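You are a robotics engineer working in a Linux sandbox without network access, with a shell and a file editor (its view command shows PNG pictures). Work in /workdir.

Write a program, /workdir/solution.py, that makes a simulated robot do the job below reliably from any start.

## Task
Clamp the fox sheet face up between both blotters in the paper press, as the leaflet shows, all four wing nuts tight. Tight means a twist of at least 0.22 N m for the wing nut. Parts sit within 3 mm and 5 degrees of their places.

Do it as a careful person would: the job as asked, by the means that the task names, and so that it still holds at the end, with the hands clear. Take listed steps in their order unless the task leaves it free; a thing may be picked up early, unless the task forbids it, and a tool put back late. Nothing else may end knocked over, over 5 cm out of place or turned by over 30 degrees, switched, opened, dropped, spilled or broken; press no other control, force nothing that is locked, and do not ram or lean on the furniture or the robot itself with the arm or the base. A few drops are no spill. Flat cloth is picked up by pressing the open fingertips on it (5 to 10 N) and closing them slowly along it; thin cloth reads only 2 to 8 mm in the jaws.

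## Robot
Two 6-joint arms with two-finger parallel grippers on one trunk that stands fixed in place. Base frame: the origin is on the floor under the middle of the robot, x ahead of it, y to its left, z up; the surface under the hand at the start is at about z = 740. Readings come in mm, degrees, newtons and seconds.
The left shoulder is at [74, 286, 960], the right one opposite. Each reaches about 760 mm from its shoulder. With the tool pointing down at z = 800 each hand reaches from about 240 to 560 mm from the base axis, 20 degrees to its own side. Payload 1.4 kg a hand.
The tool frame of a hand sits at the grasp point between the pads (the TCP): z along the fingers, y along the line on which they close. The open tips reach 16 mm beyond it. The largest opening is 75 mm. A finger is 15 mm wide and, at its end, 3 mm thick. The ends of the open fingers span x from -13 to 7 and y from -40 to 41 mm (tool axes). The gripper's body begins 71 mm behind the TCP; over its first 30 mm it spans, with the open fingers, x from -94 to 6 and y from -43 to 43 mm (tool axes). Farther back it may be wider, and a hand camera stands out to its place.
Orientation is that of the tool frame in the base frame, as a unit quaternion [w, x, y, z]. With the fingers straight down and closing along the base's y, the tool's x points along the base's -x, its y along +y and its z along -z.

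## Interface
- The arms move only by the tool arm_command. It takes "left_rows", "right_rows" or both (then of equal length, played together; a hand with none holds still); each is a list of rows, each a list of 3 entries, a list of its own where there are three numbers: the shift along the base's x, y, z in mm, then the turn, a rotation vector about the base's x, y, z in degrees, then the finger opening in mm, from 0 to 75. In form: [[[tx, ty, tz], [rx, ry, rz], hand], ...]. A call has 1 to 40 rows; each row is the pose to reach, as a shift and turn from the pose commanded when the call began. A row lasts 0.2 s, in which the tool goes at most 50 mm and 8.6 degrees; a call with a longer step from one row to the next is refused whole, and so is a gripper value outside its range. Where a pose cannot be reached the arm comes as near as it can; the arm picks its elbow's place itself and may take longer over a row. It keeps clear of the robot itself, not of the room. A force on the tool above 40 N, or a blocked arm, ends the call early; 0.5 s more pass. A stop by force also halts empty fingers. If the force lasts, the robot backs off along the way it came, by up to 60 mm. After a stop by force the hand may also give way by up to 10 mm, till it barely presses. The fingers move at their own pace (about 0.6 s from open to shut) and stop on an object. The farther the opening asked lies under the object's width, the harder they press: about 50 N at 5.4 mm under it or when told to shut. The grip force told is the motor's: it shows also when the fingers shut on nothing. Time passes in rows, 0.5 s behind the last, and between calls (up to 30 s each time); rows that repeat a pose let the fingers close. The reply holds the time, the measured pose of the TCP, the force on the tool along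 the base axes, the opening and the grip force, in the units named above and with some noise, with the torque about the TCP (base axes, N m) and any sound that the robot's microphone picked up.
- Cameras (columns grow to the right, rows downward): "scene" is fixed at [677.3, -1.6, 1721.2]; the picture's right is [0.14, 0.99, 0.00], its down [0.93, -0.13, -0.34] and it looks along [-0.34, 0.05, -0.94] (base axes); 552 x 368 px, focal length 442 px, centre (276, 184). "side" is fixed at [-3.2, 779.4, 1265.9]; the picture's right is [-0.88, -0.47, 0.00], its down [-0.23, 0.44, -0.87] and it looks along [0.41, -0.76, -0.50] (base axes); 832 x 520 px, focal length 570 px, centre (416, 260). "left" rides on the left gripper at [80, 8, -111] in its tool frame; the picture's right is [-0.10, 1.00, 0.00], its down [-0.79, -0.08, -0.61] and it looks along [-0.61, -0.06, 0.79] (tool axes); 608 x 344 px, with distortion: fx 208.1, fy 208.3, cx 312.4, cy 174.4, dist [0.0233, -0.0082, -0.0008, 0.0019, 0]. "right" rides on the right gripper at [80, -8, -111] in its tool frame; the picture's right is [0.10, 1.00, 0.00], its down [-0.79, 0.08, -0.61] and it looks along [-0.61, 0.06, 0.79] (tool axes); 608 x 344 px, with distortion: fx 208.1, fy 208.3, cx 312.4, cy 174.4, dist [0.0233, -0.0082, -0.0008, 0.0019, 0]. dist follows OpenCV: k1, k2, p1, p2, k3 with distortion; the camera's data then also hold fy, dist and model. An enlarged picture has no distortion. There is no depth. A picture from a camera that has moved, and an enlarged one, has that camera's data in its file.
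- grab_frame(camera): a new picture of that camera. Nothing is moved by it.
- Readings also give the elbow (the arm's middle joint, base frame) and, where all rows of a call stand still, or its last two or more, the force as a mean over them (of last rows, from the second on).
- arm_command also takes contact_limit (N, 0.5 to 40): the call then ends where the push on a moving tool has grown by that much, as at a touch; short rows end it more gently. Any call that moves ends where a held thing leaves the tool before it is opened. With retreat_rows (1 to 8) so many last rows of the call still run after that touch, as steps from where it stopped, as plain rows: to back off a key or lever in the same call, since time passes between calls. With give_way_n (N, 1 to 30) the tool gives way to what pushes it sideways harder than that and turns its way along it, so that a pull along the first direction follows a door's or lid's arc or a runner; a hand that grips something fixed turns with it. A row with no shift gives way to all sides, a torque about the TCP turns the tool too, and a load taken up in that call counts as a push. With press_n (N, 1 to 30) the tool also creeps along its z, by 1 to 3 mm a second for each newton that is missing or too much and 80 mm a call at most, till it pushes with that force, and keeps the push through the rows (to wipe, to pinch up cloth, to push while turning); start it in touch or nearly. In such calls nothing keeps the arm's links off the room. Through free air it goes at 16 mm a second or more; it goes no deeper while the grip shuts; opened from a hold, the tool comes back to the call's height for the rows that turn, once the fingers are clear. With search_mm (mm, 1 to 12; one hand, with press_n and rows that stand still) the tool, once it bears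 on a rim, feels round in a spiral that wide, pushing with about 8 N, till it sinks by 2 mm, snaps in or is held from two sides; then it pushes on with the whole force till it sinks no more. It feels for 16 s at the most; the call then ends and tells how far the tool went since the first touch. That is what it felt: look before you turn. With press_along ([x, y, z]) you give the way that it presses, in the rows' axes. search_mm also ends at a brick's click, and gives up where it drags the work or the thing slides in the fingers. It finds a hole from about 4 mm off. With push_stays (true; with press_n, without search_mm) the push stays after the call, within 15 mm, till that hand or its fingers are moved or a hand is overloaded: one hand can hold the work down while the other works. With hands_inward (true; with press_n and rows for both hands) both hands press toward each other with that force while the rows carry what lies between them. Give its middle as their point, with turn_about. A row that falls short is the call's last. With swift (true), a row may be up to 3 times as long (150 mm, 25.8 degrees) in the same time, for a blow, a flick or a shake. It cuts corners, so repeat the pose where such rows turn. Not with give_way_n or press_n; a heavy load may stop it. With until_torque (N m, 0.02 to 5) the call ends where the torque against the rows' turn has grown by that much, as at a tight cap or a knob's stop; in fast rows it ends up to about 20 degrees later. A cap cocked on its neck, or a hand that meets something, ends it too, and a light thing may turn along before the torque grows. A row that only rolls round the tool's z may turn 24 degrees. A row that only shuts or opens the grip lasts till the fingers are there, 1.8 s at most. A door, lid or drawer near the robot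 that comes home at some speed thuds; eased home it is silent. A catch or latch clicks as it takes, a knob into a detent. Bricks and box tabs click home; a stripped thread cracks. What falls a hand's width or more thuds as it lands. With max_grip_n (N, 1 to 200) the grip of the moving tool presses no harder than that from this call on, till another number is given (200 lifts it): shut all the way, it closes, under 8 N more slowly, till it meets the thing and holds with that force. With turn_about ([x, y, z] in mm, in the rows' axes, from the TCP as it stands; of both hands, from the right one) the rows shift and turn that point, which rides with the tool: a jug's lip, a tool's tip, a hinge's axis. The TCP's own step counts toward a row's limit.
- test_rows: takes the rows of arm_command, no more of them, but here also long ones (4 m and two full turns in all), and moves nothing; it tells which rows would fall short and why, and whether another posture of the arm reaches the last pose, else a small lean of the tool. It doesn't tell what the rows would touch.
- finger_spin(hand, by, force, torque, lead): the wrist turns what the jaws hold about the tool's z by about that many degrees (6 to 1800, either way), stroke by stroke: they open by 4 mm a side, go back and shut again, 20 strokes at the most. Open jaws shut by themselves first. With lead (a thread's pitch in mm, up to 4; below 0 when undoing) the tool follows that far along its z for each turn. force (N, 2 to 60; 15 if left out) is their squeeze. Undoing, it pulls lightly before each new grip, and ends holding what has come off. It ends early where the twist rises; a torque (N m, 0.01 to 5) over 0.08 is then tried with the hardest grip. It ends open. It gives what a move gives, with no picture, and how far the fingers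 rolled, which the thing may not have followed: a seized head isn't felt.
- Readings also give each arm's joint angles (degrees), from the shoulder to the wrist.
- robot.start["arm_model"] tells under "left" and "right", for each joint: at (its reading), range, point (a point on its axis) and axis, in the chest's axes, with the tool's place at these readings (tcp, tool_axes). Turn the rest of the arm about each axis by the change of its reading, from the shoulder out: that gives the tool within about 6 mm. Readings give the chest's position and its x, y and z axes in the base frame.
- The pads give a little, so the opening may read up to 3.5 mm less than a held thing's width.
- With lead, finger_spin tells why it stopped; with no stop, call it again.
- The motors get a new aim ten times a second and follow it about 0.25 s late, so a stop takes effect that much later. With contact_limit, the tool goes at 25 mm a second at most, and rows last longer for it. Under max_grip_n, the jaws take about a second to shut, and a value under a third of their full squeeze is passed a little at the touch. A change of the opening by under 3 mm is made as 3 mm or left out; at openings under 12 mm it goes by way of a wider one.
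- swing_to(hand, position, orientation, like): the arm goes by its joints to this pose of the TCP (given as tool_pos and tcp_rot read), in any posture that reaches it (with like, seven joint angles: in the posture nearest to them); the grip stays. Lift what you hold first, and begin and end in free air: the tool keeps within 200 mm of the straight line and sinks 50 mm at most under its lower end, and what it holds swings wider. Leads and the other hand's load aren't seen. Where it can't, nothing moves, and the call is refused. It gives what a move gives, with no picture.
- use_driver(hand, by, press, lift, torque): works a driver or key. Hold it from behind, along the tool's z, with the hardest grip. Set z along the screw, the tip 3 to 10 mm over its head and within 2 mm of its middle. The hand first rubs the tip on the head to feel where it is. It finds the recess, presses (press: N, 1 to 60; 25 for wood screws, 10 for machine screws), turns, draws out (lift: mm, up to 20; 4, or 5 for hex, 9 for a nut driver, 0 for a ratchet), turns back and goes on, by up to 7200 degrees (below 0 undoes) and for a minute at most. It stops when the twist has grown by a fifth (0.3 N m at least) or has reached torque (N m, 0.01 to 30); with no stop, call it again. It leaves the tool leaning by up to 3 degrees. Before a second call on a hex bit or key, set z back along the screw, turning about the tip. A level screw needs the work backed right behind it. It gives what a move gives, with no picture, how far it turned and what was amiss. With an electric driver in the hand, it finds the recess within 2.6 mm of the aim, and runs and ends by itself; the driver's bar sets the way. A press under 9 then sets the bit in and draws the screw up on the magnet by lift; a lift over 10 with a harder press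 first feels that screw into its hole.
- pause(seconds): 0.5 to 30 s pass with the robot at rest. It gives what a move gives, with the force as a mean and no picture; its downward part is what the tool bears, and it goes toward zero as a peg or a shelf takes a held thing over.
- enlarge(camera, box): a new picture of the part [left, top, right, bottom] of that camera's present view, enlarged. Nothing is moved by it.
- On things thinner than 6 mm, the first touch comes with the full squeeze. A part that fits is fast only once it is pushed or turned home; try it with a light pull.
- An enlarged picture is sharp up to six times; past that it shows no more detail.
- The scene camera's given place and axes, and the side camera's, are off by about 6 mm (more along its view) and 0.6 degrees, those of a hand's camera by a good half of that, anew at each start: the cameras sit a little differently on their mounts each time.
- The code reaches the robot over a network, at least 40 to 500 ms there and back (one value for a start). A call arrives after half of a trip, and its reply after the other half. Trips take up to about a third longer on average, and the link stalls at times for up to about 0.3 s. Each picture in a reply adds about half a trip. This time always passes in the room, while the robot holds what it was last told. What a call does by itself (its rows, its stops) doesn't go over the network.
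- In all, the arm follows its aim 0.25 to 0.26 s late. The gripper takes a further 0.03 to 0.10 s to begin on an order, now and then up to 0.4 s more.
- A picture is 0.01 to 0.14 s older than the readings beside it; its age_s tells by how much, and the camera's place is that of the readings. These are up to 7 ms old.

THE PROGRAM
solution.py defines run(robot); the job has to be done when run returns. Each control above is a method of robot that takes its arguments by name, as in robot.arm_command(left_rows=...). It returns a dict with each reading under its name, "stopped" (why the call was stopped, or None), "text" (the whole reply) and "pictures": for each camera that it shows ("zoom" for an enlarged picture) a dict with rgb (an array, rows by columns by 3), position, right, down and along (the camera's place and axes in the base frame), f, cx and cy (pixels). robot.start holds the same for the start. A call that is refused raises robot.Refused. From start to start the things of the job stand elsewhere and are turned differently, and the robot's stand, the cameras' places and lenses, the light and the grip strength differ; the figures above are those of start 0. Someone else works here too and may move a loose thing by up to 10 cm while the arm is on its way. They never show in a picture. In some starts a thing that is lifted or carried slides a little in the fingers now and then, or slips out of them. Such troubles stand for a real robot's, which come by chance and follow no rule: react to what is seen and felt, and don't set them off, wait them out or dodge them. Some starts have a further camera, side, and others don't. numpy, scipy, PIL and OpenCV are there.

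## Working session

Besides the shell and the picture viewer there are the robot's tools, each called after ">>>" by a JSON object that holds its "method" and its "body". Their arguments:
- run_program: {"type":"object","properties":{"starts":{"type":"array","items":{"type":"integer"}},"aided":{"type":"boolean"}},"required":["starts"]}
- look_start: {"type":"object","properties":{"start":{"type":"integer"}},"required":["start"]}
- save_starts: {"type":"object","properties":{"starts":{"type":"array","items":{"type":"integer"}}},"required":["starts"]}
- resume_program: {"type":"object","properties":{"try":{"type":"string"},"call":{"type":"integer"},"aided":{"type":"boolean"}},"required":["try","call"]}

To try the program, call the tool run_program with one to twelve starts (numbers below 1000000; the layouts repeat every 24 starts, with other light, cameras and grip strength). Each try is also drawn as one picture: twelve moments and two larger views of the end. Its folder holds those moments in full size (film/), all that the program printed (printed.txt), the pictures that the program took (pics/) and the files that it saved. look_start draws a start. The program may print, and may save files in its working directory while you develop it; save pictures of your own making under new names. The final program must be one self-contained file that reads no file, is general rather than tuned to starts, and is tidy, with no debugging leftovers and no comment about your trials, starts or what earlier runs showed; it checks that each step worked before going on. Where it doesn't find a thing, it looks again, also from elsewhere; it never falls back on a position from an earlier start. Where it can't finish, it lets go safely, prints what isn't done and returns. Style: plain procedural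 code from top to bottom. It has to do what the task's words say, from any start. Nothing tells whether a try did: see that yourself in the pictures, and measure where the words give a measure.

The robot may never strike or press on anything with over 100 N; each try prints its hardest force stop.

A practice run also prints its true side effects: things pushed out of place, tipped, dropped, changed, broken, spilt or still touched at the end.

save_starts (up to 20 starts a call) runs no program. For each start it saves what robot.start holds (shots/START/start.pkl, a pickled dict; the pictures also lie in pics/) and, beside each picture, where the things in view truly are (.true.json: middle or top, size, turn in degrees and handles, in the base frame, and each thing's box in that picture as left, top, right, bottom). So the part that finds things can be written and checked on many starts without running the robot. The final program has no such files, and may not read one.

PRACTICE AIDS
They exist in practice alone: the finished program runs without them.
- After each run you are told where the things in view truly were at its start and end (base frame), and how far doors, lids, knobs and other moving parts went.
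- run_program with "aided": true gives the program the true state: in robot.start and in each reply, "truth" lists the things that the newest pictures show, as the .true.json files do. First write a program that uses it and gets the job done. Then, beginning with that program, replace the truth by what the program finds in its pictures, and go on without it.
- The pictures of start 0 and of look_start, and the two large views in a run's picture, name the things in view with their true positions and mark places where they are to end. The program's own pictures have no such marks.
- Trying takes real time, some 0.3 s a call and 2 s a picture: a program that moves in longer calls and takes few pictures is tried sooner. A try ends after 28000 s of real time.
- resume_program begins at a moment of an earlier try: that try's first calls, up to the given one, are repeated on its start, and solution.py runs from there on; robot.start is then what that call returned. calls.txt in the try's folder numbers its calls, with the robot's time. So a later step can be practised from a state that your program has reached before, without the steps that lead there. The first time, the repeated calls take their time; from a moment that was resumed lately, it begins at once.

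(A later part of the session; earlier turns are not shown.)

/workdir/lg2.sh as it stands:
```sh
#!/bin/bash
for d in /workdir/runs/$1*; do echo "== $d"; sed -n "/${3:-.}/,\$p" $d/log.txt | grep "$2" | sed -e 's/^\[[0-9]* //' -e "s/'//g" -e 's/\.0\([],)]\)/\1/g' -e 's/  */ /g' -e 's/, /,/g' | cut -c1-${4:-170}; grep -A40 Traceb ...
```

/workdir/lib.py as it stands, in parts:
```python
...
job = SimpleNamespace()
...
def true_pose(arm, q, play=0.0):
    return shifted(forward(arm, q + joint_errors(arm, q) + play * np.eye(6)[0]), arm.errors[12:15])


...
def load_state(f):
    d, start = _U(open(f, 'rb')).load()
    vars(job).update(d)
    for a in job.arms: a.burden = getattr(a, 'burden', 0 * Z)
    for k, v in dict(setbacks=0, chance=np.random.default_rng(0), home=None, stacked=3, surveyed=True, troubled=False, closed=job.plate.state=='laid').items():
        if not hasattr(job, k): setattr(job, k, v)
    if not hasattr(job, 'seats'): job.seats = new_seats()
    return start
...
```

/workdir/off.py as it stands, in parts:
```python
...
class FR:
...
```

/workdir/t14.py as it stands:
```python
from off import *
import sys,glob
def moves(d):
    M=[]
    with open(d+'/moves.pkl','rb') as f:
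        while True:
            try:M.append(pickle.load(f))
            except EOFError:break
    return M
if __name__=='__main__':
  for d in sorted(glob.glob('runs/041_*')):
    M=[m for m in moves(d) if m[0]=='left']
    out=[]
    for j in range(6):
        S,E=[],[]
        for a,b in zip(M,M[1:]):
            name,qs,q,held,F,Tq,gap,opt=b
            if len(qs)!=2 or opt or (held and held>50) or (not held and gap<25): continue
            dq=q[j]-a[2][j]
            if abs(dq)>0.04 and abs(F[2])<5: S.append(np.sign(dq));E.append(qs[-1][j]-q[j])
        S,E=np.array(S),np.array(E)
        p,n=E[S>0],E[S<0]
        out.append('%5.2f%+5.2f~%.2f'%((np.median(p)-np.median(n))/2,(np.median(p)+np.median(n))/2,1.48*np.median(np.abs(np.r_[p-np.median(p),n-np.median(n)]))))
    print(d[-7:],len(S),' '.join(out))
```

```bash
cd /workdir; for d in runs/047*; do echo "$d regain: $(grep -c 'regain' $d/log.txt) refused: $(grep -c 'REGAIN' $d/log.txt) gaveup: $(grep -c 'gave up' $d/log.txt) slides: $(grep -c 'slide with' $d/log.txt) troubles: $(grep -c TROUBLE $d/log.txt)"; done; grep -h REGAIN runs/047*/log.txt | cut -c1-250 | head -5; cat t24.py; python3 t24.py 047 | head -50
```

```text
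runs/047_start50 regain: 94 refused: 0 gaveup: 1 slides: 8 troubles: 9
runs/047_start51 regain: 133 refused: 0 gaveup: 26 slides: 20 troubles: 18
runs/047_start53 regain: 132 refused: 0 gaveup: 2 slides: 16 troubles: 13
runs/047_start55 regain: 45 refused: 0 gaveup: 0 slides: 6 troubles: 9
runs/047_start56 regain: 86 refused: 0 gaveup: 2 slides: 9 troubles: 10
runs/047_start58 regain: 182 refused: 0 gaveup: 3 slides: 36 troubles: 18
runs/047_start59 regain: 77 refused: 0 gaveup: 1 slides: 16 troubles: 8
runs/047_start61 regain: 76 refused: 0 gaveup: 0 slides: 24 troubles: 9
runs/047_start63 regain: 179 refused: 0 gaveup: 5 slides: 44 troubles: 7
runs/047_start67 regain: 60 refused: 0 gaveup: 0 slides: 19 troubles: 8
runs/047_start68 regain: 98 refused: 0 gaveup: 6 slides: 7 troubles: 1
runs/047_start69 regain: 128 refused: 0 gaveup: 7 slides: 19 troubles: 3
import glob,re,sys
for d in sorted(glob.glob('runs/%s*'%sys.argv[1])):
    L=open(d+'/log.txt').read().split('\n');out=[]
    for i,l in enumerate(L):
        m=re.search(r'PLAN (\w)\w+ (\d+) \[(.*)\]',l)
        if m:
            v=[float(x) for x in m.group(3).split()]
            t=next((x for x in L[i:i+14] if ' touch ' in x),None)
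            k=next((x for x in L[i:i+20] if '_laid' in x),None)
            if t and k:
                tv=[float(x) for x in re.search(r'\[(.*?)\] \[',t[t.index('touch'):]).group(1).split()]
                o=[float(x) for x in re.search(r'_laid \d \[(.*?)\]',k).group(1).split()]
                out.append('%s%s l%3.0f z%4.1f (%4.1f %5.1f %4.1f)'%(m.group(1),m.group(2),v[0]*57,tv[2],*o))
    if out: print(d[5:].replace('_start','/').ljust(7),' | '.join(out))
047/50  r36 l-23 z 2.5 (-0.9   3.6 -0.3) | r36 l-23 z 3.0 (-0.5   1.7 -0.8) | r36 l-23 z 1.7 (-1.1 -15.2  0.3)
047/51  r36 l-34 z 2.3 (-3.0   0.5 -1.1) | r36 l-34 z 5.1 ( 0.6  24.8  0.1) | r36 l-23 z 4.2 (-2.0 -14.9 -1.8)
047/53  r44 l-34 z 5.7 (-1.0  15.2 -2.7) | r36 l-34 z 0.4 (-12.3   0.3  0.7) | r36 l-34 z 1.6 (-3.0 -11.6 -1.3)
047/55  r36 l-12 z 2.0 (-2.2   0.5 -1.7)
047/56  r36 l-34 z-1.0 (-1.3   0.6 -0.0) | r36 l-34 z 2.0 (-1.6   1.6 -0.9) | r36 l-34 z 1.1 (-0.9 -14.4 -0.0)
047/58  r36 l-34 z 0.1 (-1.1  -1.4  0.1) | r36 l-34 z 2.1 (-1.7  -3.1 -0.2) | r36 l-34 z 2.9 (-1.0 -11.9  0.6)
047/59  r36 l-12 z 2.7 ( 2.2 -11.5  1.1) | r36 l-12 z 4.3 ( 0.7   3.0  0.7) | r36 l-11 z 1.3 ( 2.9 -38.6  2.7)
047/61  r36 l -0 z 2.5 (-4.2   0.3 -2.3) | r36 l -0 z 2.6 (-3.3  -1.3 -1.6) | r36 l  0 z 1.1 (-8.7 -16.9  0.9)
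047/63  r36 l-12 z 4.5 (-5.2   4.1 -1.5) | r36 l-12 z 1.4 (-7.7 -15.7 -1.5) | r36 l-12 z 4.8 (-3.4 -15.2 -1.1)
047/67  r36 l -1 z 3.2 ( 0.1   0.2 -0.6) | r36 l  1 z 2.1 (-0.1   0.5 -0.9) | r36 l -0 z 3.6 ( 1.4 -14.5 -0.2)
047/68  r36 l-11 z 0.9 ( 0.8   1.6 -0.1) | r36 l-12 z 2.8 ( 0.8   0.7 -0.9) | r36 l-12 z 3.8 (-0.9 -12.4 -0.2)
047/69  r36 l-23 z 0.0 (-1.2  -0.8 -0.3) | r36 l-23 z 2.8 (-1.0   1.6 -0.6) | r36 l-23 z 3.4 (-0.9 -12.2 -0.0)
```

```bash
cd /workdir && ./lg2.sh 047 'TROUBLE' . 150 | head -90
```

```text
== /workdir/runs/047_start50
#173] TROUBLE stack_sheets Refused(row 1 steps farther than a row can; nothing moved)
#490] TROUBLE stack_sheets Trouble(a sheet is not on the base)
#539] TROUBLE stack_sheets Trouble(the press base was not found)
#585] TROUBLE stack_sheets Trouble(the press base was not found)
#631] TROUBLE stack_sheets Trouble(the press base was not found)
#677] TROUBLE stack_sheets Trouble(the press base was not found)
#723] TROUBLE stack_sheets Trouble(the press base was not found)
#769] TROUBLE stack_sheets Trouble(the press base was not found)
#815] TROUBLE stack_sheets Trouble(the press base was not found)
== /workdir/runs/047_start51
#390] TROUBLE stack_sheets Trouble(a sheet is not on the base)
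#635] TROUBLE stack_sheets Trouble(a sheet could not be brought to its place)
#914] TROUBLE lay_plate Trouble(the plate does not go on the studs)
#1071] TROUBLE lay_plate Trouble(the plate does not go on the studs)
#1109] TROUBLE lay_plate Trouble(the arm was stopped: stopped in row 11 (left hand): the held thing left the tool; the commanded pose is now the measu
#1526] TROUBLE put_nuts Trouble(the arm was stopped: stopped in row 7 (right hand): the held thing left the tool; the commanded pose is now the measur
#1623] TROUBLE put_nuts Trouble(the arm was stopped: stopped in row 1 (left hand): the held thing left the tool; the commanded pose is now the measure
#1735] TROUBLE put_nuts Trouble(a washer or a nut does not go on its stud)
#1774] TROUBLE put_nuts Trouble(the arm was stopped: stopped in row 6 (left hand): the held thing left the tool; the commanded pose is now the measure
#1830] TROUBLE put_nuts Trouble(a stud is not where it was seen)
#2040] TROUBLE put_nuts Trouble(no hand can move a loose part to a better place)
#2057] TROUBLE put_nuts Trouble(no hand can move a loose part to a better place)
#2072] TROUBLE put_nuts Trouble(no hand can move a loose part to a better place)
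#2087] TROUBLE put_nuts Trouble(no hand can move a loose part to a better place)
#2102] TROUBLE put_nuts Trouble(no hand can move a loose part to a better place)
#2117] TROUBLE put_nuts Trouble(no hand can move a loose part to a better place)
#2132] TROUBLE put_nuts Trouble(no hand can move a loose part to a better place)
#2147] TROUBLE put_nuts Trouble(no hand can move a loose part to a better place)
== /workdir/runs/047_start53
#65] TROUBLE calibrate_arms Trouble("the right hands camera could not be calibrated")
#110] TROUBLE calibrate_arms Trouble("the right hands camera could not be calibrated")
#155] TROUBLE calibrate_arms Trouble("the right hands camera could not be calibrated")
#200] TROUBLE calibrate_arms Trouble("the right hands camera could not be calibrated")
#245] TROUBLE calibrate_arms Trouble("the right hands camera could not be calibrated")
#907] TROUBLE stack_sheets Trouble(a sheet is not on the base)
#954] TROUBLE stack_sheets Trouble(a sheet is not on the base)
#1003] TROUBLE stack_sheets Trouble(the press base was not found)
#1049] TROUBLE stack_sheets Trouble(the press base was not found)
#1095] TROUBLE stack_sheets Trouble(the press base was not found)
#1141] TROUBLE stack_sheets Trouble(the press base was not found)
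#1187] TROUBLE stack_sheets Trouble(the press base was not found)
#1233] TROUBLE stack_sheets Trouble(the press base was not found)
== /workdir/runs/047_start55
#160] TROUBLE stack_sheets Refused(row 1 steps farther than a row can; nothing moved)
#370] TROUBLE stack_sheets Trouble(the sheet is not in the hand as it was)
#398] TROUBLE stack_sheets Trouble(the sheet is not in the hand as it was)
#426] TROUBLE stack_sheets Trouble(the sheet is not in the hand as it was)
#454] TROUBLE stack_sheets Trouble(the sheet is not in the hand as it was)
#482] TROUBLE stack_sheets Trouble(the sheet is not in the hand as it was)
#511] TROUBLE stack_sheets Trouble(the sheet is not in the hand as it was)
#539] TROUBLE stack_sheets Trouble(the sheet is not in the hand as it was)
#568] TROUBLE stack_sheets Trouble(the sheet is not in the hand as it was)
== /workdir/runs/047_start56
#320] TROUBLE stack_sheets Trouble(a sheet is not on the base)
#764] TROUBLE put_nuts Trouble(the arm was stopped: stopped in row 17 (left hand): the held thing left the tool; the commanded pose is now the measure
#995] TROUBLE put_nuts Trouble(no hand can move a loose part to a better place)
#1020] TROUBLE put_nuts Trouble(no hand can move a loose part to a better place)
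#1045] TROUBLE put_nuts Trouble(no hand can move a loose part to a better place)
#1066] TROUBLE put_nuts Trouble(a part is not where it was seen)
#1087] TROUBLE put_nuts Trouble(a part is not where it was seen)
#1108] TROUBLE put_nuts Trouble(a part is not where it was seen)
#1133] TROUBLE put_nuts Trouble(no hand can move a loose part to a better place)
#1157] TROUBLE put_nuts Trouble(a part is not where it was seen)
== /workdir/runs/047_start58
#675] TROUBLE stack_sheets Trouble(a sheet is not on the base)
#928] TROUBLE stack_sheets Trouble(a sheet could not be brought to its place)
#1205] TROUBLE stack_sheets Trouble(a sheet could not be brought to its place)
#1603] TROUBLE put_washers Trouble(a part is not where it was seen)
#1631] TROUBLE put_washers Trouble(a part is not where it was seen)
#1855] TROUBLE put_nuts Trouble(the fingers did not close on the part as they should)
#1952] TROUBLE put_nuts Trouble(a stud is not where it was seen)
#2068] TROUBLE put_nuts Trouble(a washer or a nut does not go on its stud)
#2116] TROUBLE put_nuts Trouble(a stud is not where it was seen)
#2158] TROUBLE put_nuts Trouble(a stud is not where it was seen)
#2325] TROUBLE put_nuts Trouble(the part is no longer in the hand as it was)
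#2378] TROUBLE put_nuts Trouble(the part is no longer in the hand as it was)
#2439] TROUBLE put_nuts Trouble(a stud is not where it was seen)
#2493] TROUBLE put_nuts Trouble(a stud is not where it was seen)
#2585] TROUBLE put_nuts Trouble(a stud is not where it was seen)
#2641] TROUBLE put_nuts Trouble(a stud is not where it was seen)
#2693] TROUBLE put_nuts Trouble(the part is no longer in the hand as it was)
#2753] TROUBLE put_nuts Trouble(the part is no longer in the hand as it was)
== /workdir/runs/047_start59
#672] TROUBLE stack_sheets Trouble(a sheet is not on the base)
#771] TROUBLE stack_sheets Trouble(a sheet is not on the base)
#838] TROUBLE stack_sheets Trouble(a sheet is not on the base)
#904] TROUBLE stack_sheets Trouble(a sheet is not on the base)
#970] TROUBLE stack_sheets Trouble(a sheet is not on the base)
#1002] TROUBLE stack_sheets Trouble("out of the right arms reach")
```

```bash
cd /workdir && for s in 61 67 50; do ./lg2.sh 047_start$s 'slid\|TRUE\|TROUBLE' . 250 | head -38; done
```

```text
== /workdir/runs/047_start61
#92] TRUE [458,100] -90.00 [(otter,[-4,0,-5],-2,0)]
#93] slide with left [-50. -17.] 0.59 [ 0. 0. -1.] [-4.15 0.3 -2.27]
#111] slid 4.3/-0.0p 4.3/-0.3p 3.9/-0.1p 3.6/-0.2p 3.3/-0.3p 3.0/-0.3p -4.3/1.5 [ 4.05 -3. -2.18] -0.45
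#116] TRUE [458,100] -90.00 [(otter,[4,-3,-5],-2,0)]
#117] slide with left [-50. 34.] 0.84 [ 0. 0. -1.] [ 4.12 -3.46 -2.18]
#157] slid 5.3/0.1p 5.3/0.1p 5.3/0.1p 5.3/0.1p 5.3/0.1p 5.2/0.0p 5.2/0.0p 5.2/0.0p 5.0/-0.0p 4.9/-0.1p 4.8/-0.3p 4.6/-0.4p 2.2/-0.9w 2.0/-0.7w 1.6/-1.0w 1.1/-1.2w 0.8/-1.1w 0.2/-1.1 [-0.73 -1.56 -2.09] 2.68
#158] TROUBLE stack_sheets Refused(row 1 steps farther than a row can; nothing moved)
#188] slide with left [0. 0.] 0.48 [ 0. 0. -1.] [ 3.16 -7.23 -2. ]
#216] slid 7.9/0.0p 8.0/0.1p 8.0/0.1p 8.0/0.1p 8.0/0.1p 7.9/0.3p 7.9/0.3p 7.9/0.3p 4.2/0.5w 4.1/0.6w 4.1/0.6w -0.9/0.4 [ 0.01 0.97 -1.22] 2.76
#221] TRUE [458,100] -90.00 [(otter,[0,1,-5],-1,0)]
#241] TRUE [458,100] -90.00 [(otter,[0,1,-5],-1,0),(sheet,[-3,-1,-4],-2,0)]
#242] slide with left [-50. -34.] 0.50 [ 0. 0. -1.] [-3.3 -1.3 -1.62]
#261] slid 3.5/-0.1p 3.5/-0.1p 3.5/-0.1p 3.5/-0.1p 3.2/-0.0p 1.1/2.2w 0.8/2.3w 0.2/1.9 [ 0.45 -1.9 -1.35] 0.64
#266] TRUE [458,100] -90.00 [(otter,[0,1,-5],-1,0),(sheet,[0,-2,-4],-1,0)]
#267] slide with left [-25. 34.] 0.46 [ 0. 0. -1.] [ 0.45 -1.9 -1.44]
#327] slid 1.8/0.0p 1.8/0.0p 1.8/0.0p 1.8/0.0p 1.8/0.0p 1.8/0.0p 1.8/0.0p 1.8/0.0p 1.8/0.0p 1.8/0.0p 1.8/0.0p 1.8/0.0p 1.8/0.0p 1.8/0.0p 1.8/0.0p 1.7/0.1p 1.7/0.1p 1.7/0.1p 1.7/0.1p 1.7/0.1p 1.7/0.1p 1.6/-0.1p 1.5/-0.0p 1.5/-0.0p 1.3/-0.0p 1.2/0.0p 0
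#332] TRUE [458,100] -90.00 [(otter,[0,1,-5],-1,0),(sheet,[0,0,-4],-1,0)]
#355] TRUE [458,100] -90.00 [(otter,[0,1,-5],-1,0),(otter,[-9,-17,-2],1,0),(sheet,[0,0,-4],-1,0)]
#356] slide with left [0. 0.] 0.00 [ 0. 0. -1.] [ -8.67 -16.89 0.87]
#384] slid 18.9/-0.2p 18.9/-0.1p 18.9/-0.1p 18.0/0.1a 17.8/0.0a 13.9/1.5a 11.4/1.7a 9.5/2.8a 6.8/3.3a 4.9/3.7w 2.8/3.9w -2.5/3.4 [4.18 0.61 2.88] 0.47
#389] TRUE [458,100] -90.00 [(otter,[0,1,-5],-1,0),(otter,[4,1,-2],3,0),(sheet,[0,0,-4],-1,0)]
#390] slide with left [-50. -34.] 0.12 [ 0. 0. -1.] [3.92 1.02 2.87]
#423] slid 4.7/0.0p 4.7/0.0p 4.7/0.0p 4.7/0.0p 4.7/0.0p 4.7/0.0p 4.7/0.0p 4.7/0.0p 4.7/0.0p 4.7/0.0p 4.7/0.0p 4.7/0.0p 4.6/-0.0p 4.6/-0.0p -1.5/5.8 [-2.08 7.02 2.87] 5.11
#428] TRUE [458,100] -90.00 [(otter,[0,1,-5],-1,0),(otter,[-5,7,-2],3,0),(sheet,[0,0,-4],-1,0)]
#429] slide with left [-25. 34.] 0.97 [ 0. 0. -1.] [-5.49 7.23 2.89]
#451] TROUBLE stack_sheets Trouble(a sheet is not on the base)
#477] slide with left [-25. 34.] 0.32 [ 0. 0. -1.] [ 1.89 -6.4 3.73]
#495] TROUBLE stack_sheets Trouble(a sheet is not on the base)
#520] slide with left [ 0. 34.] 0.02 [ 0. 0. -1.] [-3.84 -7.17 4. ]
#546] slid 8.8/-0.1p 8.7/0.0p 8.7/0.0p 8.8/-0.1p 8.8/-0.1p 8.8/-0.1p 8.7/0.0p 8.6/0.2p 6.2/0.6w 5.8/0.4w -2.0/3.0 [ 5.31 -0.17 4.42] 2.61
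#551] TRUE [458,100] -90.00 [(otter,[0,1,-5],-1,0),(otter,[8,-1,-2],4,0),(sheet,[0,0,-4],-1,0)]
#552] slide with left [-50. -17.] 0.72 [ 0. 0. -1.] [7.3 0.4 4.51]
#581] TROUBLE stack_sheets Trouble(a sheet is not on the base)
#609] slide with left [50. 34.] 0.53 [ 0. 0. -1.] [1.79 3.62 4.6 ]
#625] slid 6.8/0.1p 6.8/0.1p 6.6/-0.1p 5.3/-0.4w 3.8/-0.1w -1.4/-1.0 [ 1.64 -2.38 2.65] 0.36
#630] TRUE [458,100] -90.00 [(otter,[0,1,-5],-1,0),(otter,[2,-2,-2],3,0),(sheet,[0,0,-4],-1,0)]
#631] slide with left [-50. 34.] 0.08 [ 0. 0. -1.] [ 1.75 -2.48 2.6 ]
== /workdir/runs/047_start67
#92] TRUE [458,50] -90.00 [(otter,[0,0,-5],-1,0)]
#116] TRUE [458,50] -90.00 [(otter,[0,0,-5],-1,0),(sheet,[0,1,-4],-1,0)]
#139] TRUE [458,50] -90.00 [(otter,[0,0,-5],-1,0),(otter,[1,-14,-2],0,0),(sheet,[0,1,-4],-1,0)]
#140] slide with right [ 0. -34.] 0.71 [ 0. 0. -1.] [ 1.36 -14.49 -0.18]
#161] slid 14.7/-0.2p 14.7/-0.2p 14.7/-0.2p 14.3/0.0a 8.4/-0.9a 6.4/-1.0w 2.2/-0.0w 0.2/2.9 [-0.09 0.11 6.57] 0.20
#166] TRUE [458,50] -90.00 [(otter,[0,0,-5],-1,0),(otter,[0,1,-2],7,0),(sheet,[0,1,-4],-1,0)]
#167] slide with left [50. 34.] 2.69 [ 0.13 -0.06 -0.99] [-0.36 0.65 6.51]
#177] slid 5.7/-0.9p 5.6/-0.9p 0.3/-3.2 [ 4.94 -1.65 5.64] -1.05
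#182] TRUE [458,50] -90.00 [(otter,[0,0,-5],-1,0),(otter,[5,-2,-2],6,0),(sheet,[0,1,-4],-1,0)]
#183] slide with left [-50. -34.] 0.15 [ 0. 0. -1.] [ 4.64 -1.49 5.67]
#205] slid 9.1/-0.4p 9.1/-0.4p 9.1/-0.4p 9.1/-0.4p 9.1/-0.4p 7.9/-0.2a 7.6/-0.0a 7.5/-0.1a -0.4/2.6 [-1.06 5.66 5.34] 2.22
#210] TRUE [458,50] -90.00 [(otter,[0,0,-5],-1,0),(otter,[-2,7,-2],6,0),(sheet,[0,1,-4],-1,0)]
#211] slide with left [25. 34.] 0.19 [ 0. 0. -1.] [-1.62 6.95 5.58]
#229] slid 10.1/-0.4p 10.1/-0.4p 10.1/-0.4p 10.1/-0.4p 1.6/-3.9w 0.6/-5.0w -1.7/-3.5 [ 5.58 -1.35 4.35] 0.26
#234] TRUE [458,50] -90.00 [(otter,[0,0,-5],-1,0),(otter,[5,-2,-2],4,0),(sheet,[0,1,-4],-1,0)]
#235] slide with left [-50. -17.] 0.37 [ 0. 0. -1.] [ 5.49 -1.79 4.42]
#255] TROUBLE stack_sheets Trouble(a sheet is not on the base)
#280] slide with right [ 50. -34.] 1.64 [ 0.33 0.24 -0.91] [ 2.15 7.28 12.32]
#320] slid 21.9/-4.1p 23.2/-4.9p 22.9/-4.5p 23.2/-4.5p 23.3/-4.6p 23.2/-4.8p 23.0/-4.6p 22.1/-4.4a 21.6/-4.1a 19.8/-2.7a 13.5/-0.9a 8.8/-0.7a 8.1/-1.7a 6.7/-1.3w 5.9/-1.2w 5.3/-1.2w 3.3/0.8w 2.3/0.1 [-5.75 -7.82 12.83] 16.33
#325] TRUE [458,50] -90.00 [(otter,[0,0,-5],-1,0),(otter,[-7,-9,-2],13,0),(sheet,[-6,7,-4],4,0)]
#326] slide with left [-50. 34.] 0.01 [ 0. 0. -1.] [-5.02 -7.99 12.32]
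#346] TROUBLE stack_sheets Trouble(a sheet is not on the base)
#371] slide with left [-50. 34.] 2.34 [ 0. 0. -1.] [-4. -5.51 12.92]
#393] TROUBLE stack_sheets Trouble(a sheet is not on the base)
#418] slide with left [-50. 34.] 3.76 [ 0. 0. -1.] [-4.09 -3.03 12.83]
#438] TROUBLE stack_sheets Trouble(a sheet is not on the base)
#463] slide with left [50. 34.] 3.59 [ 0.13 -0.06 -0.99] [-4.8 3.37 13.34]
#491] slid 21.0/-1.7p 20.6/-2.3p 15.7/-3.0a 15.6/-3.1a 12.4/-3.1a 7.9/-2.6a 4.5/-1.7w 3.5/-1.8w 2.1/-1.6w 0.8/-0.8w 0.6/-0.8w 0.1/-0.1 [ 6.1 -8.88 11.84] 4.77
#496] TRUE [458,50] -90.00 [(otter,[0,0,-5],-1,0),(otter,[5,-11,-2],12,0),(sheet,[-5,7,-4],4,0)]
#497] slide with left [-50. -34.] 0.83 [ 0. 0. -1.] [ 3.42 -9.6 11.52]
#533] slid 24.6/-1.5p 25.5/-0.8p 24.7/-0.5a 23.9/-0.5a 22.4/-0.6a 22.2/-0.7a 22.0/-0.6a 12.8/3.8a 12.0/3.8a 11.8/3.5a 8.8/-0.4a 3.6/2.6w 2.5/2.1w 2.3/1.6w 2.3/1.6w -3.8/-5.7 [-9.63 4.9 6.24] 10.93
#538] TRUE [458,50] -90.00 [(otter,[0,1,-5],-1,0),(otter,[-10,15,-2],7,0),(sheet,[-5,7,-4],4,0)]
#539] slide with left [ 0. 34.] 0.14 [ 0. 0. -1.] [-9.57 14.62 7.49]
#561] slid 20.3/-0.4p 20.3/-0.4p 20.4/-0.3p 20.3/-0.2p 11.9/-0.7a 11.8/-1.7a 9.1/-1.7a 4.0/-1.1w -1.7/-1.5 [ 5.83 -0.28 7.58] 0.67
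#566] TRUE [458,50] -90.00 [(otter,[0,0,-5],-1,0),(otter,[7,0,-2],8,0),(sheet,[-5,7,-4],4,0)]
#567] slide with left [-50. -34.] 0.84 [ 0. 0. -1.] [ 6.7 -0.2 7.31]
#589] TROUBLE stack_sheets Trouble(a sheet is not on the base)
== /workdir/runs/047_start50
#89] TRUE [508,200] -90.00 [(otter,[-1,4,-5],0,0)]
#90] slide with left [ 0. -34.] 0.46 [ 0. 0. -1.] [-0.88 3.57 -0.33]
#118] slid 3.7/0.0p 3.7/0.0p 3.6/-0.1p 3.6/-0.1p 3.8/-0.2p 3.6/-0.3p 3.6/-0.3p 3.6/-0.3p 3.6/-0.4p 3.4/-0.5p 3.4/-0.5p -0.6/-3.5 [ 3.57 0.27 -0.33] 1.51
#123] TRUE [508,200] -90.00 [(otter,[4,0,-5],0,0)]
#124] slide with left [-50. -17.] 0.68 [ 0. 0. -1.] [ 3.81 0.26 -0.33]
#172] slid 4.0/-0.0p 4.0/-0.0p 4.0/-0.0p 4.1/-0.0p 4.1/0.1p 4.1/0.1p 4.1/0.1p 4.1/0.1p 4.0/0.1p 4.0/0.1p 4.0/0.3p 4.0/0.3p 3.8/0.3p 3.8/0.3p 3.7/0.3p 3.5/0.3p 3.6/0.5p 3.4/0.5p 3.3/0.5p 3.1/0.5p 3.0/0.5p -1.4/2.0 [-1.54 1.86 -0.33] 3.28
#173] TROUBLE stack_sheets Refused(row 1 steps farther than a row can; nothing moved)
#200] slide with left [-50. 0.] 0.53 [ 0. 0. -1.] [ 5.05 -0.79 0. ]
#232] slid 5.1/0.1p 5.2/0.2p 5.1/0.1p 5.1/0.1p 5.1/0.3p 4.9/0.3p 4.9/0.3p 4.8/0.2p 4.6/0.2p 4.6/0.4p 4.4/2.8p 4.1/2.9p 3.5/2.8w 3.7/4.6 [4.35 3.96 0.09] 16.81
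#237] TRUE [508,200] -90.00 [(otter,[-12,4,-5],0,0)]
#238] slide with left [-50. 17.] 0.05 [ 0. 0. -1.] [-11.62 4.02 0.09]
#274] slid 12.2/-0.0p 12.2/-0.0p 12.2/-0.0p 12.0/-0.1p 12.1/-0.2p 11.9/-0.1p 10.1/-0.6a 5.3/-1.1w 4.1/-1.2w 3.6/-1.2w 3.0/-1.2w 2.0/-1.2w 1.5/-1.2w 1.0/-1.3w 0.5/-1.3w -0.0/-1.3 [ 0.43 1.22 -0.09] 0.53
#279] TRUE [508,200] -90.00 [(otter,[1,1,-5],0,0)]
#302] TRUE [508,200] -90.00 [(otter,[1,1,-5],0,0),(otter,[26,-313,39],18,90),(sheet,[-1,2,-4],-1,0)]
#303] slide with left [ 25. -34.] 0.39 [ 0. 0. -1.] [-0.45 1.7 -0.78]
#335] slid 1.8/0.0p 1.8/0.0p 1.8/0.0p 1.8/0.0p 1.8/0.0p 1.8/0.0p 1.8/0.0p 1.8/0.0p 1.8/0.0p 1.6/-0.1p 1.5/-0.3p 1.5/-0.3p 1.5/-0.3p -1.2/-2.2 [ 2.4 -0.6 -0.96] 0.61
#340] TRUE [508,200] -90.00 [(otter,[1,1,-5],0,0),(otter,[26,-313,39],18,90),(sheet,[2,0,-4],-1,0)]
#341] slide with left [-50. 0.] 0.30 [ 0.14 -0.03 -0.99] [ 2.1 -0.45 -0.87]
#389] slid 2.2/-0.1p 2.0/-0.2p 2.0/-0.2p 2.0/-0.2p 2.0/-0.2p 2.0/-0.2p 2.0/-0.2p 2.0/-0.2p 2.0/-0.2p 2.0/-0.2p 2.0/-0.0p 2.0/-0.0p 2.0/-0.0p 2.0/-0.0p 2.0/-0.0p 2.0/-0.0p 1.9/-0.1p 1.9/-0.1p 1.9/-0.1p 1.9/-0.1p 1.7/-0.1p -3.3/0.3 [-3.2 1. -0.87] 1.16
#394] TRUE [508,200] -90.00 [(otter,[0,1,-5],0,0),(otter,[26,-313,39],18,90),(sheet,[-7,2,-4],-1,0)]
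#395] slide with left [-50. 17.] 0.10 [ 0. 0. -1.] [-6.75 2.15 -0.87]
#425] slid 6.9/-0.0p 6.9/-0.0p 6.8/-0.1p 6.8/-0.1p 6.5/-0.2p 3.3/-1.0w 2.6/-1.1w 2.3/-1.2w 1.6/-1.3w 1.4/-1.2w 0.6/-1.3w 0.6/-1.3w 0.1/-1.3 [ 0.3 1.25 -0.87] 0.26
#430] TRUE [508,200] -90.00 [(otter,[1,1,-5],0,0),(otter,[26,-313,39],18,90),(sheet,[0,1,-4],-1,0)]
#455] TRUE [508,200] -90.00 [(otter,[1,1,-5],0,0),(otter,[-1,-15,-2],0,0),(sheet,[0,1,-4],-1,0)]
#456] slide with left [ 0. -34.] 0.61 [ 0. 0. -1.] [ -1.15 -15.18 0.33]
#490] TROUBLE stack_sheets Trouble(a sheet is not on the base)
#539] TROUBLE stack_sheets Trouble(the press base was not found)
#585] TROUBLE stack_sheets Trouble(the press base was not found)
#631] TROUBLE stack_sheets Trouble(the press base was not found)
#677] TROUBLE stack_sheets Trouble(the press base was not found)
#723] TROUBLE stack_sheets Trouble(the press base was not found)
#769] TROUBLE stack_sheets Trouble(the press base was not found)
#815] TROUBLE stack_sheets Trouble(the press base was not found)
```

```bash
cd /workdir && ls -la old | head -20; sed -n '/^def slide_sheet/,/^def stack_sheets/p' old/h_sheets.py; for d in runs/046* runs/044* runs/043*; do [ -f $d/log.txt ] && echo "$d slides: $(grep -c 'slide with' $d/log.txt) troubles: $(grep -c 'TROUBLE stack' $d/log.txt)"; done; python3 t24.py 046
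```

```text
total 160
drwxr-xr-x 3 agent agent  4096 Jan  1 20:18 .
drwxr-xr-x 8 agent agent  4096 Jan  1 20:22 ..
drwxr-xr-x 2 agent agent  4096 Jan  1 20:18 __pycache__
-rw-r--r-- 1 agent agent  3074 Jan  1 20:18 a_geom.py
-rw-r--r-- 1 agent agent 17117 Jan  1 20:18 b_arm.py
-rw-r--r-- 1 agent agent  6041 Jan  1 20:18 c_vis.py
-rw-r--r-- 1 agent agent  9956 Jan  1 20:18 d_shapes.py
-rw-r--r-- 1 agent agent  5282 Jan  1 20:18 dev.py
-rw-r--r-- 1 agent agent 15210 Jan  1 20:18 e_survey.py
-rw-r--r-- 1 agent agent  3584 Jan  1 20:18 f_cal.py
-rw-r--r-- 1 agent agent  3603 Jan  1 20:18 g_grip.py
-rw-r--r-- 1 agent agent 14084 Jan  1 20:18 h_sheets.py
-rw-r--r-- 1 agent agent  6543 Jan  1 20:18 i_plate.py
-rw-r--r-- 1 agent agent  9463 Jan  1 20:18 j_small.py
-rw-r--r-- 1 agent agent  8516 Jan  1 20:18 k_nuts.py
-rw-r--r-- 1 agent agent 11227 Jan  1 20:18 l_moving.py
-rw-r--r-- 1 agent agent 10422 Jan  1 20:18 m_steps.py
def slide_sheet(index):
    """Presses the fingertips on a laid sheet and draws it toward its place under the fixed camera.

    The soft arm first takes up a lead of some centimetres, which is given back before it lifts off.
    """
    sheet = job.sheets[index]
    spot, arm, T = plan_sliding(sheet)
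    way = unit(way_home(sheet.offset, spot))
    ahead, left = job.base[:3, :3] @ way, way_home(sheet.offset, spot) @ way
    log("slide with", arm.name, spot[:2], left_askew(sheet.offset, spot), T[:3, 2], sheet.offset)  # DEV
    travel(arm, shifted(T, 18 * Z), SLIDING_OPENING)
    bear_down(arm, T, 2)
    pressed = shifted(tool_pose(arm), -SLIDING_DEPTH[index] * Z)
    checked(glide(arm, pressed, shifted(pressed, ahead), speed=4))
    trace = []  # DEV
    for _ in range(30):
        before, left = left, way_home(sheet_offset(index, 6), spot) @ way
        trace.append(round(float(left), 1))  # DEV
        if left < 0.5:
            break
        push(arm, np.clip(0.5 * left, 1 if before - left > 0.3 else 2, 4) * ahead, 1.5)
    log("slid", trace, sheet.offset)  # DEV
    checked(send(arm, [shifted(forward(arm, arm.q), -4 * Z)]))
    checked(rise(arm, 25, 8))
    park(arm)


def true_up(index):
    """Measures a laid sheet and slides it to its place where that is needed."""
    for shift, turn in ((1.5, 2.3), (1.5, 2.3), (1.8, 2.6), (1.8, 3), (2, 3), (2.2, 3.4), (2.4, 3.8)):
        offset = sheet_offset(index, 24)
        if np.hypot(*offset[:2]) < shift and abs(offset[2]) < turn:
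            return
        slide_sheet(index)
        rel("blotter", "fox sheet")  # DEV
    raise Trouble("a sheet could not be brought to its place")


def stack_sheets():
runs/046_start49 slides: 6 troubles: 0
runs/046_start50 slides: 4 troubles: 0
runs/046_start52 slides: 4 troubles: 0
runs/046_start55 slides: 8 troubles: 0
runs/046_start56 slides: 13 troubles: 2
runs/046_start57 slides: 2 troubles: 0
runs/046_start58 slides: 5 troubles: 0
runs/046_start59 slides: 10 troubles: 0
runs/046_start61 slides: 9 troubles: 0
runs/046_start63 slides: 9 troubles: 0
runs/046_start64 slides: 1 troubles: 0
runs/046_start65 slides: 3 troubles: 0
runs/044_start18 slides: 0 troubles: 0
runs/044_start21 slides: 0 troubles: 0
runs/044_start5 slides: 0 troubles: 0
runs/043_start0 slides: 0 troubles: 0
runs/043_start18 slides: 0 troubles: 0
runs/043_start21 slides: 0 troubles: 0
runs/043_start5 slides: 0 troubles: 0
046/49  r36 l-23 z 2.9 (-1.2  -1.4  0.0) | r36 l-23 z 3.3 (-3.1   2.7 -0.9) | r36 l-23 z 6.3 (-0.6  16.3 -0.4)
046/50  r36 l-23 z 1.2 ( 0.6  -1.0 -0.1) | r36 l-23 z 4.7 ( 0.1   2.3  0.3) | r36 l-23 z 1.8 (-1.3  10.6 -0.4)
046/52  r36 l-23 z 0.2 (-2.5  -2.5 -0.8) | r36 l-23 z 1.5 (-2.7  -0.8 -1.2) | r36 l-23 z 3.5 ( 0.6   0.3 -1.7)
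046/55  r36 l-12 z 0.8 (-2.1   0.0 -1.5) | r36 l-12 z 2.3 (-6.0   2.0 -2.5) | r36 l-12 z 2.1 (-1.3   2.7 -1.6)
046/56  r36 l-34 z 1.3 (-1.9   1.3 -0.3) | r36 l-34 z 3.1 (-2.3   4.7  0.2) | r36 l-34 z 1.2 (-1.9   0.5  0.0)
046/57  r36 l-23 z 3.3 ( 0.1  -0.1  1.1) | r36 l-23 z 4.8 ( 0.8  -0.1  0.2) | r36 l-23 z 4.0 ( 1.1  -2.5  0.6)
046/58  r36 l-34 z 1.8 (-1.0  -1.9 -0.3) | r36 l-34 z 4.6 (-0.1   2.5 -0.1) | r36 l-34 z 3.8 (-1.0  -0.8 -0.4)
046/59  r36 l-12 z 1.7 ( 1.0  -5.0  2.1) | r36 l-12 z 3.1 ( 1.0   2.1  0.9) | r36 l-12 z-1.7 (-0.1  -4.8  1.6)
046/61  r36 l  0 z 1.7 (-5.7  -1.0 -1.5) | r36 l  1 z 2.1 (-2.5   0.7 -0.9) | r36 l  1 z 1.3 (-5.2  -0.8 -1.1)
046/63  r36 l-12 z 4.4 (-5.0  -1.9 -2.5) | r36 l-11 z 1.5 (-11.3  -1.4  0.7) | r36 l-12 z 1.1 (-4.8  -1.9 -1.2)
046/64  r36 l-12 z 0.5 ( 1.2   1.4  0.1) | r36 l  0 z 4.9 ( 1.4   0.3 -0.4) | r36 l -0 z 2.0 (-1.4  -0.1 -0.8)
046/65  r36 l-12 z 0.7 (-1.3   0.6 -1.4) | r36 l-12 z 3.6 (-2.9   0.0 -1.4) | r36 l-12 z 4.0 ( 0.7   2.9 -1.5)
```

```bash
cd /workdir && cat t22.py; cat t15.py | head -30
```

```text
from t14 import *
d=sys.argv[1]; M=moves(d)
np.set_printoptions(precision=1,suppress=True,linewidth=220,floatmode='fixed',sign=' ')
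lo,hi,st=int(sys.argv[2]),int(sys.argv[3]),int(sys.argv[4]) if len(sys.argv)>4 else 1
job.robot=FR();job.robot.start=load_state(d+'/state_cal.pkl')
A={a.name:a for a in job.arms}
print(len(M))
for i,m in enumerate(M):
    name,qs,q,held,F,Tq,gap,opt=m
    a=A[name]
    if lo<=i<hi and (i%st==0 if st else abs(abs(q[0])-85)<2):
        print(i,name[0],'%2d'%(len(qs)-1),'q',q.round().astype(int),'minJ3 %.0f'%qs[:,2].min(),'spare %.0f'%min(inverse(a,forward(a,c))[1] for c in qs),'d',between(forward(a,q),forward(a,qs[-1])),'F',F.round().astype(int))
from t14 import *
d=sys.argv[1]; M=moves(d)
np.set_printoptions(precision=2,suppress=True,linewidth=220,floatmode='fixed',sign=' ')
n=0;last={}
lo,hi=int(sys.argv[2]),int(sys.argv[3])
for i,m in enumerate(M):
    name,qs,q,held,F,Tq,gap,opt=m
    p=last.get(name); last[name]=q
    if p is None: continue
    if held and held<30:
        n+=1
        if lo<=n<hi: print(i,name[0],'%2d'%(len(qs)-1),'dc',qs[-1]-qs[0],'dq',q-p,'e',qs[-1]-q,'Fz %.0f'%F[2])
```

```bash
cd /workdir && cat > t32.py <<'E'
from t14 import *
d=sys.argv[1]; M=moves(d)
np.set_printoptions(precision=2,suppress=True,linewidth=220,floatmode='fixed',sign=' ')
job.robot=FR();job.robot.start=load_state(d+'/state_cal.pkl')
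A={a.name:a for a in job.arms}
lo,hi=int(sys.argv[2]),int(sys.argv[3]);last={};n=0
for i,m in enumerate(M):
    name,qs,q,held,F,Tq,gap,opt=m
    p=last.get(name); last[name]=q
    if p is None: continue
    a=A[name]
    if not held and 10<gap<18 and true_pose(a,q)[2,3]<800:
        n+=1
        if lo<=n<hi: print(n,name[0],'dq',q-p,'e',qs[-1]-q,'dp',(true_pose(a,q)-true_pose(a,p))[:3,3].round(1),'F',F.round(1))
E
python3 t32.py runs/047_start61 0 36 | sed 's/  */ /g'
```

```text
1 l dq [-0.13 2.01 1.40 -2.71 0.59 -0.00] e [-0.15 1.25 0.42 -0.64 0.28 -0.10] dp [ -1.80 2.30 -18.10] F [ 0.00 -1.30 4.30]
2 l dq [-0.06 0.01 0.03 -0.08 0.11 0.10] e [-0.08 1.61 0.54 -1.07 0.16 -0.20] dp [-0.00 -0.10 -0.10] F [ 0.40 0.90 3.50]
3 l dq [ 0.02 0.04 -0.00 -0.02 0.00 -0.00] e [-0.02 1.84 1.05 -2.08 -0.00 0.00] dp [ 0.10 0.10 -0.30] F [-0.70 -0.50 5.90]
4 l dq [ 0.07 -0.00 0.03 -0.08 0.09 0.00] e [-0.05 1.80 0.93 -2.45 0.06 -0.08] dp [ 0.50 0.50 -0.00] F [-1.60 0.30 8.00]
5 l dq [-0.08 -0.03 0.04 -0.14 0.11 0.09] e [ 0.07 1.78 0.79 -2.75 0.10 -0.25] dp [ 0.10 -0.40 0.10] F [-1.30 -1.30 8.50]
6 l dq [ 0.10 0.07 -0.05 -0.07 0.09 -0.01] e [ 0.01 1.68 0.75 -3.08 0.14 -0.31] dp [ 0.80 0.60 -0.20] F [-1.70 1.10 7.30]
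7 l dq [-0.02 -0.00 0.02 -0.08 0.09 -0.10] e [ 0.06 1.64 0.65 -3.37 0.18 -0.27] dp [ 0.30 -0.10 0.00] F [-2.40 0.50 6.40]
8 l dq [ 0.07 -0.02 0.04 -0.15 0.09 0.01] e [ 0.02 1.63 0.53 -3.57 0.20 -0.34] dp [ 0.70 0.40 0.10] F [-2.70 0.60 7.00]
9 l dq [ 0.01 -0.02 0.07 -1.72 0.31 -0.00] e [ 0.04 1.62 0.39 -2.17 -0.00 -0.39] dp [ 5.80 -3.20 0.40] F [-0.70 1.50 4.30]
10 l dq [-0.09 -0.04 -0.01 0.01 0.11 0.10] e [ 0.09 0.51 0.23 -0.71 -0.11 -0.10] dp [-0.10 -0.30 0.40] F [-0.10 -0.10 3.50]
11 l dq [-0.02 1.97 1.39 -3.10 0.29 0.20] e [-0.05 1.06 0.27 -0.48 0.27 0.06] dp [ -0.70 0.90 -18.70] F [-0.90 1.90 2.30]
12 l dq [ 0.01 0.01 -0.01 -0.01 0.01 0.00] e [-0.07 1.40 0.42 -0.97 0.27 0.06] dp [ 0.10 0.10 -0.10] F [ 0.60 0.60 4.10]
13 l dq [ 0.07 0.00 0.05 -0.06 -0.11 -0.01] e [-0.07 1.86 0.99 -2.00 0.11 0.01] dp [ 0.00 0.10 -0.10] F [ 1.00 0.70 7.40]
14 l dq [ 0.10 -0.01 -0.00 0.01 -0.00 -0.00] e [-0.15 1.93 1.12 -1.43 0.21 -0.10] dp [ 0.30 0.60 0.10] F [ 1.60 0.50 7.20]
15 l dq [-0.06 -0.03 0.06 -0.02 0.01 0.00] e [-0.07 2.02 1.19 -0.82 0.30 -0.21] dp [-0.30 -0.30 -0.00] F [ 0.50 0.20 7.30]
16 l dq [-0.03 -0.01 0.02 0.02 -0.01 -0.10] e [-0.02 2.09 1.29 -0.26 0.41 -0.22] dp [-0.40 -0.10 -0.00] F [ 0.30 0.80 7.60]
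17 l dq [ 0.09 0.05 0.02 0.19 0.00 0.00] e [-0.10 2.10 1.40 0.13 0.51 -0.33] dp [-0.70 0.90 -0.30] F [ 0.70 0.20 6.70]
18 l dq [ 0.04 -0.01 0.02 0.03 -0.09 -0.01] e [-0.12 2.17 1.51 0.69 0.69 -0.43] dp [-0.20 0.10 0.10] F [ 1.30 0.70 8.30]
19 l dq [-0.14 -0.06 0.04 -0.02 0.08 0.01] e [ 0.04 2.29 1.59 1.28 0.71 -0.55] dp [-0.30 -0.70 0.20] F [ 3.00 0.20 8.70]
20 l dq [ 0.04 0.02 -0.02 0.17 0.02 0.00] e [ 0.01 2.33 1.74 1.68 0.79 -0.66] dp [-0.40 0.50 0.00] F [ 3.00 -0.20 7.90]
21 l dq [ 0.02 0.03 0.03 0.01 0.01 -0.10] e [ 0.01 2.35 1.84 2.24 0.88 -0.66] dp [-0.30 0.30 -0.30] F [ 2.10 -0.90 7.50]
22 l dq [ 0.01 0.00 0.02 0.02 0.01 -0.00] e [ 0.01 2.40 1.93 2.78 0.96 -0.76] dp [-0.20 0.20 -0.10] F [ 1.80 -0.50 9.00]
23 l dq [ 0.06 -0.04 0.04 0.07 -0.02 0.01] e [-0.04 2.50 2.01 3.25 1.08 -0.87] dp [-0.20 0.40 0.20] F [ 3.50 0.40 8.60]
24 l dq [ 0.05 0.01 0.03 0.02 -0.02 -0.00] e [-0.07 2.55 2.10 3.75 1.19 -0.96] dp [-0.20 0.30 -0.10] F [ 1.90 -0.70 8.40]
25 l dq [-0.10 -0.03 0.14 0.40 0.01 -0.00] e [ 0.05 2.63 2.07 3.87 1.27 -1.06] dp [-2.50 0.20 -0.10] F [ 2.40 -0.80 7.70]
26 l dq [ 0.10 0.01 -0.02 0.08 0.00 0.00] e [-0.06 2.62 2.09 4.02 1.49 -1.06] dp [ 0.10 0.70 0.00] F [ 3.30 -1.00 8.80]
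27 l dq [ 0.02 0.04 -0.01 0.12 0.00 -0.10] e [-0.08 2.58 2.10 4.09 1.66 -0.96] dp [-0.50 0.40 -0.20] F [ 1.20 -1.50 7.90]
28 l dq [ 0.01 -0.01 -0.01 0.10 0.00 -0.00] e [-0.09 2.58 2.11 4.14 1.88 -0.96] dp [-0.30 0.20 0.10] F [ 2.60 -1.90 7.20]
29 l dq [-0.04 0.00 0.01 0.11 0.02 -0.00] e [-0.05 2.58 2.10 4.13 2.10 -0.96] dp [-0.60 -0.00 -0.00] F [ 2.60 -0.30 8.60]
30 l dq [-0.12 -0.01 -0.01 0.10 0.09 0.00] e [ 0.08 2.60 2.11 4.10 2.28 -0.96] dp [-0.60 -0.40 0.10] F [ 1.70 -1.10 7.60]
31 l dq [-0.03 -0.09 -0.09 -0.10 -0.31 0.10] e [ 0.04 0.09 0.08 0.29 0.32 -0.10] dp [ 0.90 -1.50 1.00] F [-0.10 0.10 2.80]
32 l dq [-0.06 1.74 1.18 -2.74 0.41 -0.01] e [-0.01 1.03 0.56 -0.81 0.07 -0.04] dp [ 0.20 0.70 -17.40] F [-0.50 -0.80 2.90]
33 l dq [ 0.01 -0.00 0.03 -0.07 0.00 0.01] e [-0.02 1.35 0.69 -1.21 0.07 -0.05] dp [ 0.10 -0.00 -0.10] F [-1.00 0.60 5.20]
34 l dq [ 0.09 0.05 -0.02 0.01 -0.10 0.00] e [-0.09 1.67 1.11 -1.97 0.10 -0.00] dp [ 0.10 0.40 -0.30] F [-1.90 -0.20 6.30]
35 l dq [ 0.01 -0.07 0.15 -0.16 0.30 0.09] e [ 0.02 1.79 1.07 -1.24 0.06 0.02] dp [ 0.40 0.80 0.20] F [-1.20 -1.10 6.40]
```

```bash
cd /workdir && cat > t33.py <<'E'
from t14 import *
import glob
rows=[]
for d in glob.glob('runs/047*')+glob.glob('runs/046*'):
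    last={}
    for name,qs,q,held,F,Tq,gap,opt in moves(d):
        p=last.get(name); last[name]=q
        if p is None or not held or held>30: continue
        if np.abs(qs[-1]-qs[0]).max()<2.5: rows.append(np.r_[qs[-1]-p,q-p,qs[-1]-q])
R=np.array(rows);print(len(R))
for j in range(5):
    e0,dq,e1=R[:,j],R[:,6+j],R[:,12+j]
    print('J',j+1)
    for lo in np.arange(0,1.6,0.15):
        m=(np.abs(e0)>lo)&(np.abs(e0)<=lo+.15)
        if m.sum()>8: print('   lead %.2f n %4d  dq pct'%(lo+.075,m.sum()),np.percentile((dq*np.sign(e0))[m],[10,30,50,70,90]).round(2))
E
python3 t33.py
```

```text
2622
J 1
   lead 0.07 n 1660  dq pct [-0.1  -0.03  0.    0.03  0.1 ]
   lead 0.22 n  195  dq pct [-0.06 -0.    0.03  0.08  0.17]
   lead 0.38 n  109  dq pct [-0.02  0.01  0.09  0.15  0.28]
   lead 0.52 n   60  dq pct [0.02 0.1  0.15 0.21 0.32]
   lead 0.67 n   32  dq pct [0.01 0.07 0.12 0.31 0.35]
   lead 0.82 n   24  dq pct [-0.01  0.21  0.3   0.41  0.59]
   lead 0.97 n   13  dq pct [0.2  0.32 0.34 0.44 0.63]
J 2
   lead 0.07 n 1664  dq pct [-0.41 -0.03  0.    0.04  0.46]
   lead 0.22 n   44  dq pct [-0.13 -0.03 -0.    0.02  0.09]
   lead 0.38 n   32  dq pct [-0.3  -0.05  0.01  0.04  0.19]
   lead 0.52 n   17  dq pct [-0.03  0.01  0.05  0.09  0.52]
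   lead 0.67 n   18  dq pct [-0.04 -0.02  0.02  0.07  0.2 ]
   lead 0.82 n   41  dq pct [-0.01  0.07  0.18  0.32  0.64]
   lead 0.97 n   55  dq pct [-0.02  0.02  0.1   0.22  0.56]
   lead 1.12 n   43  dq pct [-0.04 -0.    0.03  0.15  0.31]
   lead 1.27 n   56  dq pct [-0.04 -0.    0.03  0.12  0.5 ]
   lead 1.42 n   64  dq pct [-0.01  0.02  0.07  0.37  0.97]
   lead 1.57 n   50  dq pct [-0.03  0.01  0.03  0.1   0.75]
J 3
   lead 0.07 n 1815  dq pct [-0.43 -0.05 -0.    0.03  0.27]
   lead 0.22 n  115  dq pct [-0.1  -0.01  0.    0.03  0.31]
   lead 0.38 n   74  dq pct [-0.05 -0.    0.01  0.05  0.29]
   lead 0.52 n   77  dq pct [-0.05 -0.01  0.01  0.15  0.39]
   lead 0.67 n   69  dq pct [-0.02  0.    0.05  0.32  0.58]
   lead 0.82 n   86  dq pct [-0.02  0.01  0.03  0.23  0.56]
   lead 0.97 n   54  dq pct [-0.01  0.01  0.13  0.3   0.58]
   lead 1.12 n   44  dq pct [-0.01  0.1   0.24  0.48  0.81]
   lead 1.27 n   40  dq pct [-0.01  0.08  0.44  0.69  0.86]
   lead 1.42 n   19  dq pct [0.03 0.12 0.32 0.56 0.84]
   lead 1.57 n   28  dq pct [-0.    0.03  0.2   0.42  0.69]
J 4
   lead 0.07 n  471  dq pct [-0.29 -0.06 -0.    0.07  0.31]
   lead 0.22 n   81  dq pct [-0.78 -0.03  0.01  0.1   0.93]
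   lead 0.38 n  199  dq pct [-0.32  0.    0.14  0.31  0.95]
   lead 0.52 n  367  dq pct [-0.11  0.03  0.19  0.36  1.03]
   lead 0.67 n  223  dq pct [-0.06  0.03  0.17  0.4   1.2 ]
   lead 0.82 n  168  dq pct [-0.01  0.1   0.34  0.61  1.24]
   lead 0.97 n  140  dq pct [-0.12  0.01  0.18  0.69  1.44]
   lead 1.12 n  113  dq pct [-0.14  0.01  0.19  0.64  1.42]
   lead 1.27 n   69  dq pct [-0.23 -0.    0.08  0.41  1.44]
   lead 1.42 n   79  dq pct [-0.2  -0.02  0.02  0.19  1.07]
   lead 1.57 n   71  dq pct [-0.08  0.01  0.1   0.33  1.16]
J 5
   lead 0.07 n 1183  dq pct [-0.1  -0.01  0.    0.02  0.1 ]
   lead 0.22 n  198  dq pct [-0.09 -0.01  0.01  0.04  0.18]
   lead 0.38 n  148  dq pct [-0.02  0.01  0.09  0.18  0.29]
   lead 0.52 n  367  dq pct [0.   0.1  0.19 0.22 0.39]
   lead 0.67 n  198  dq pct [0.   0.11 0.2  0.32 0.49]
   lead 0.82 n  102  dq pct [-0.    0.2   0.3   0.41  0.59]
   lead 0.97 n   29  dq pct [0.08 0.38 0.5  0.61 0.71]
   lead 1.12 n   22  dq pct [0.   0.09 0.34 0.6  0.7 ]
   lead 1.27 n   13  dq pct [-0.07 -0.    0.09  0.14  0.22]
```

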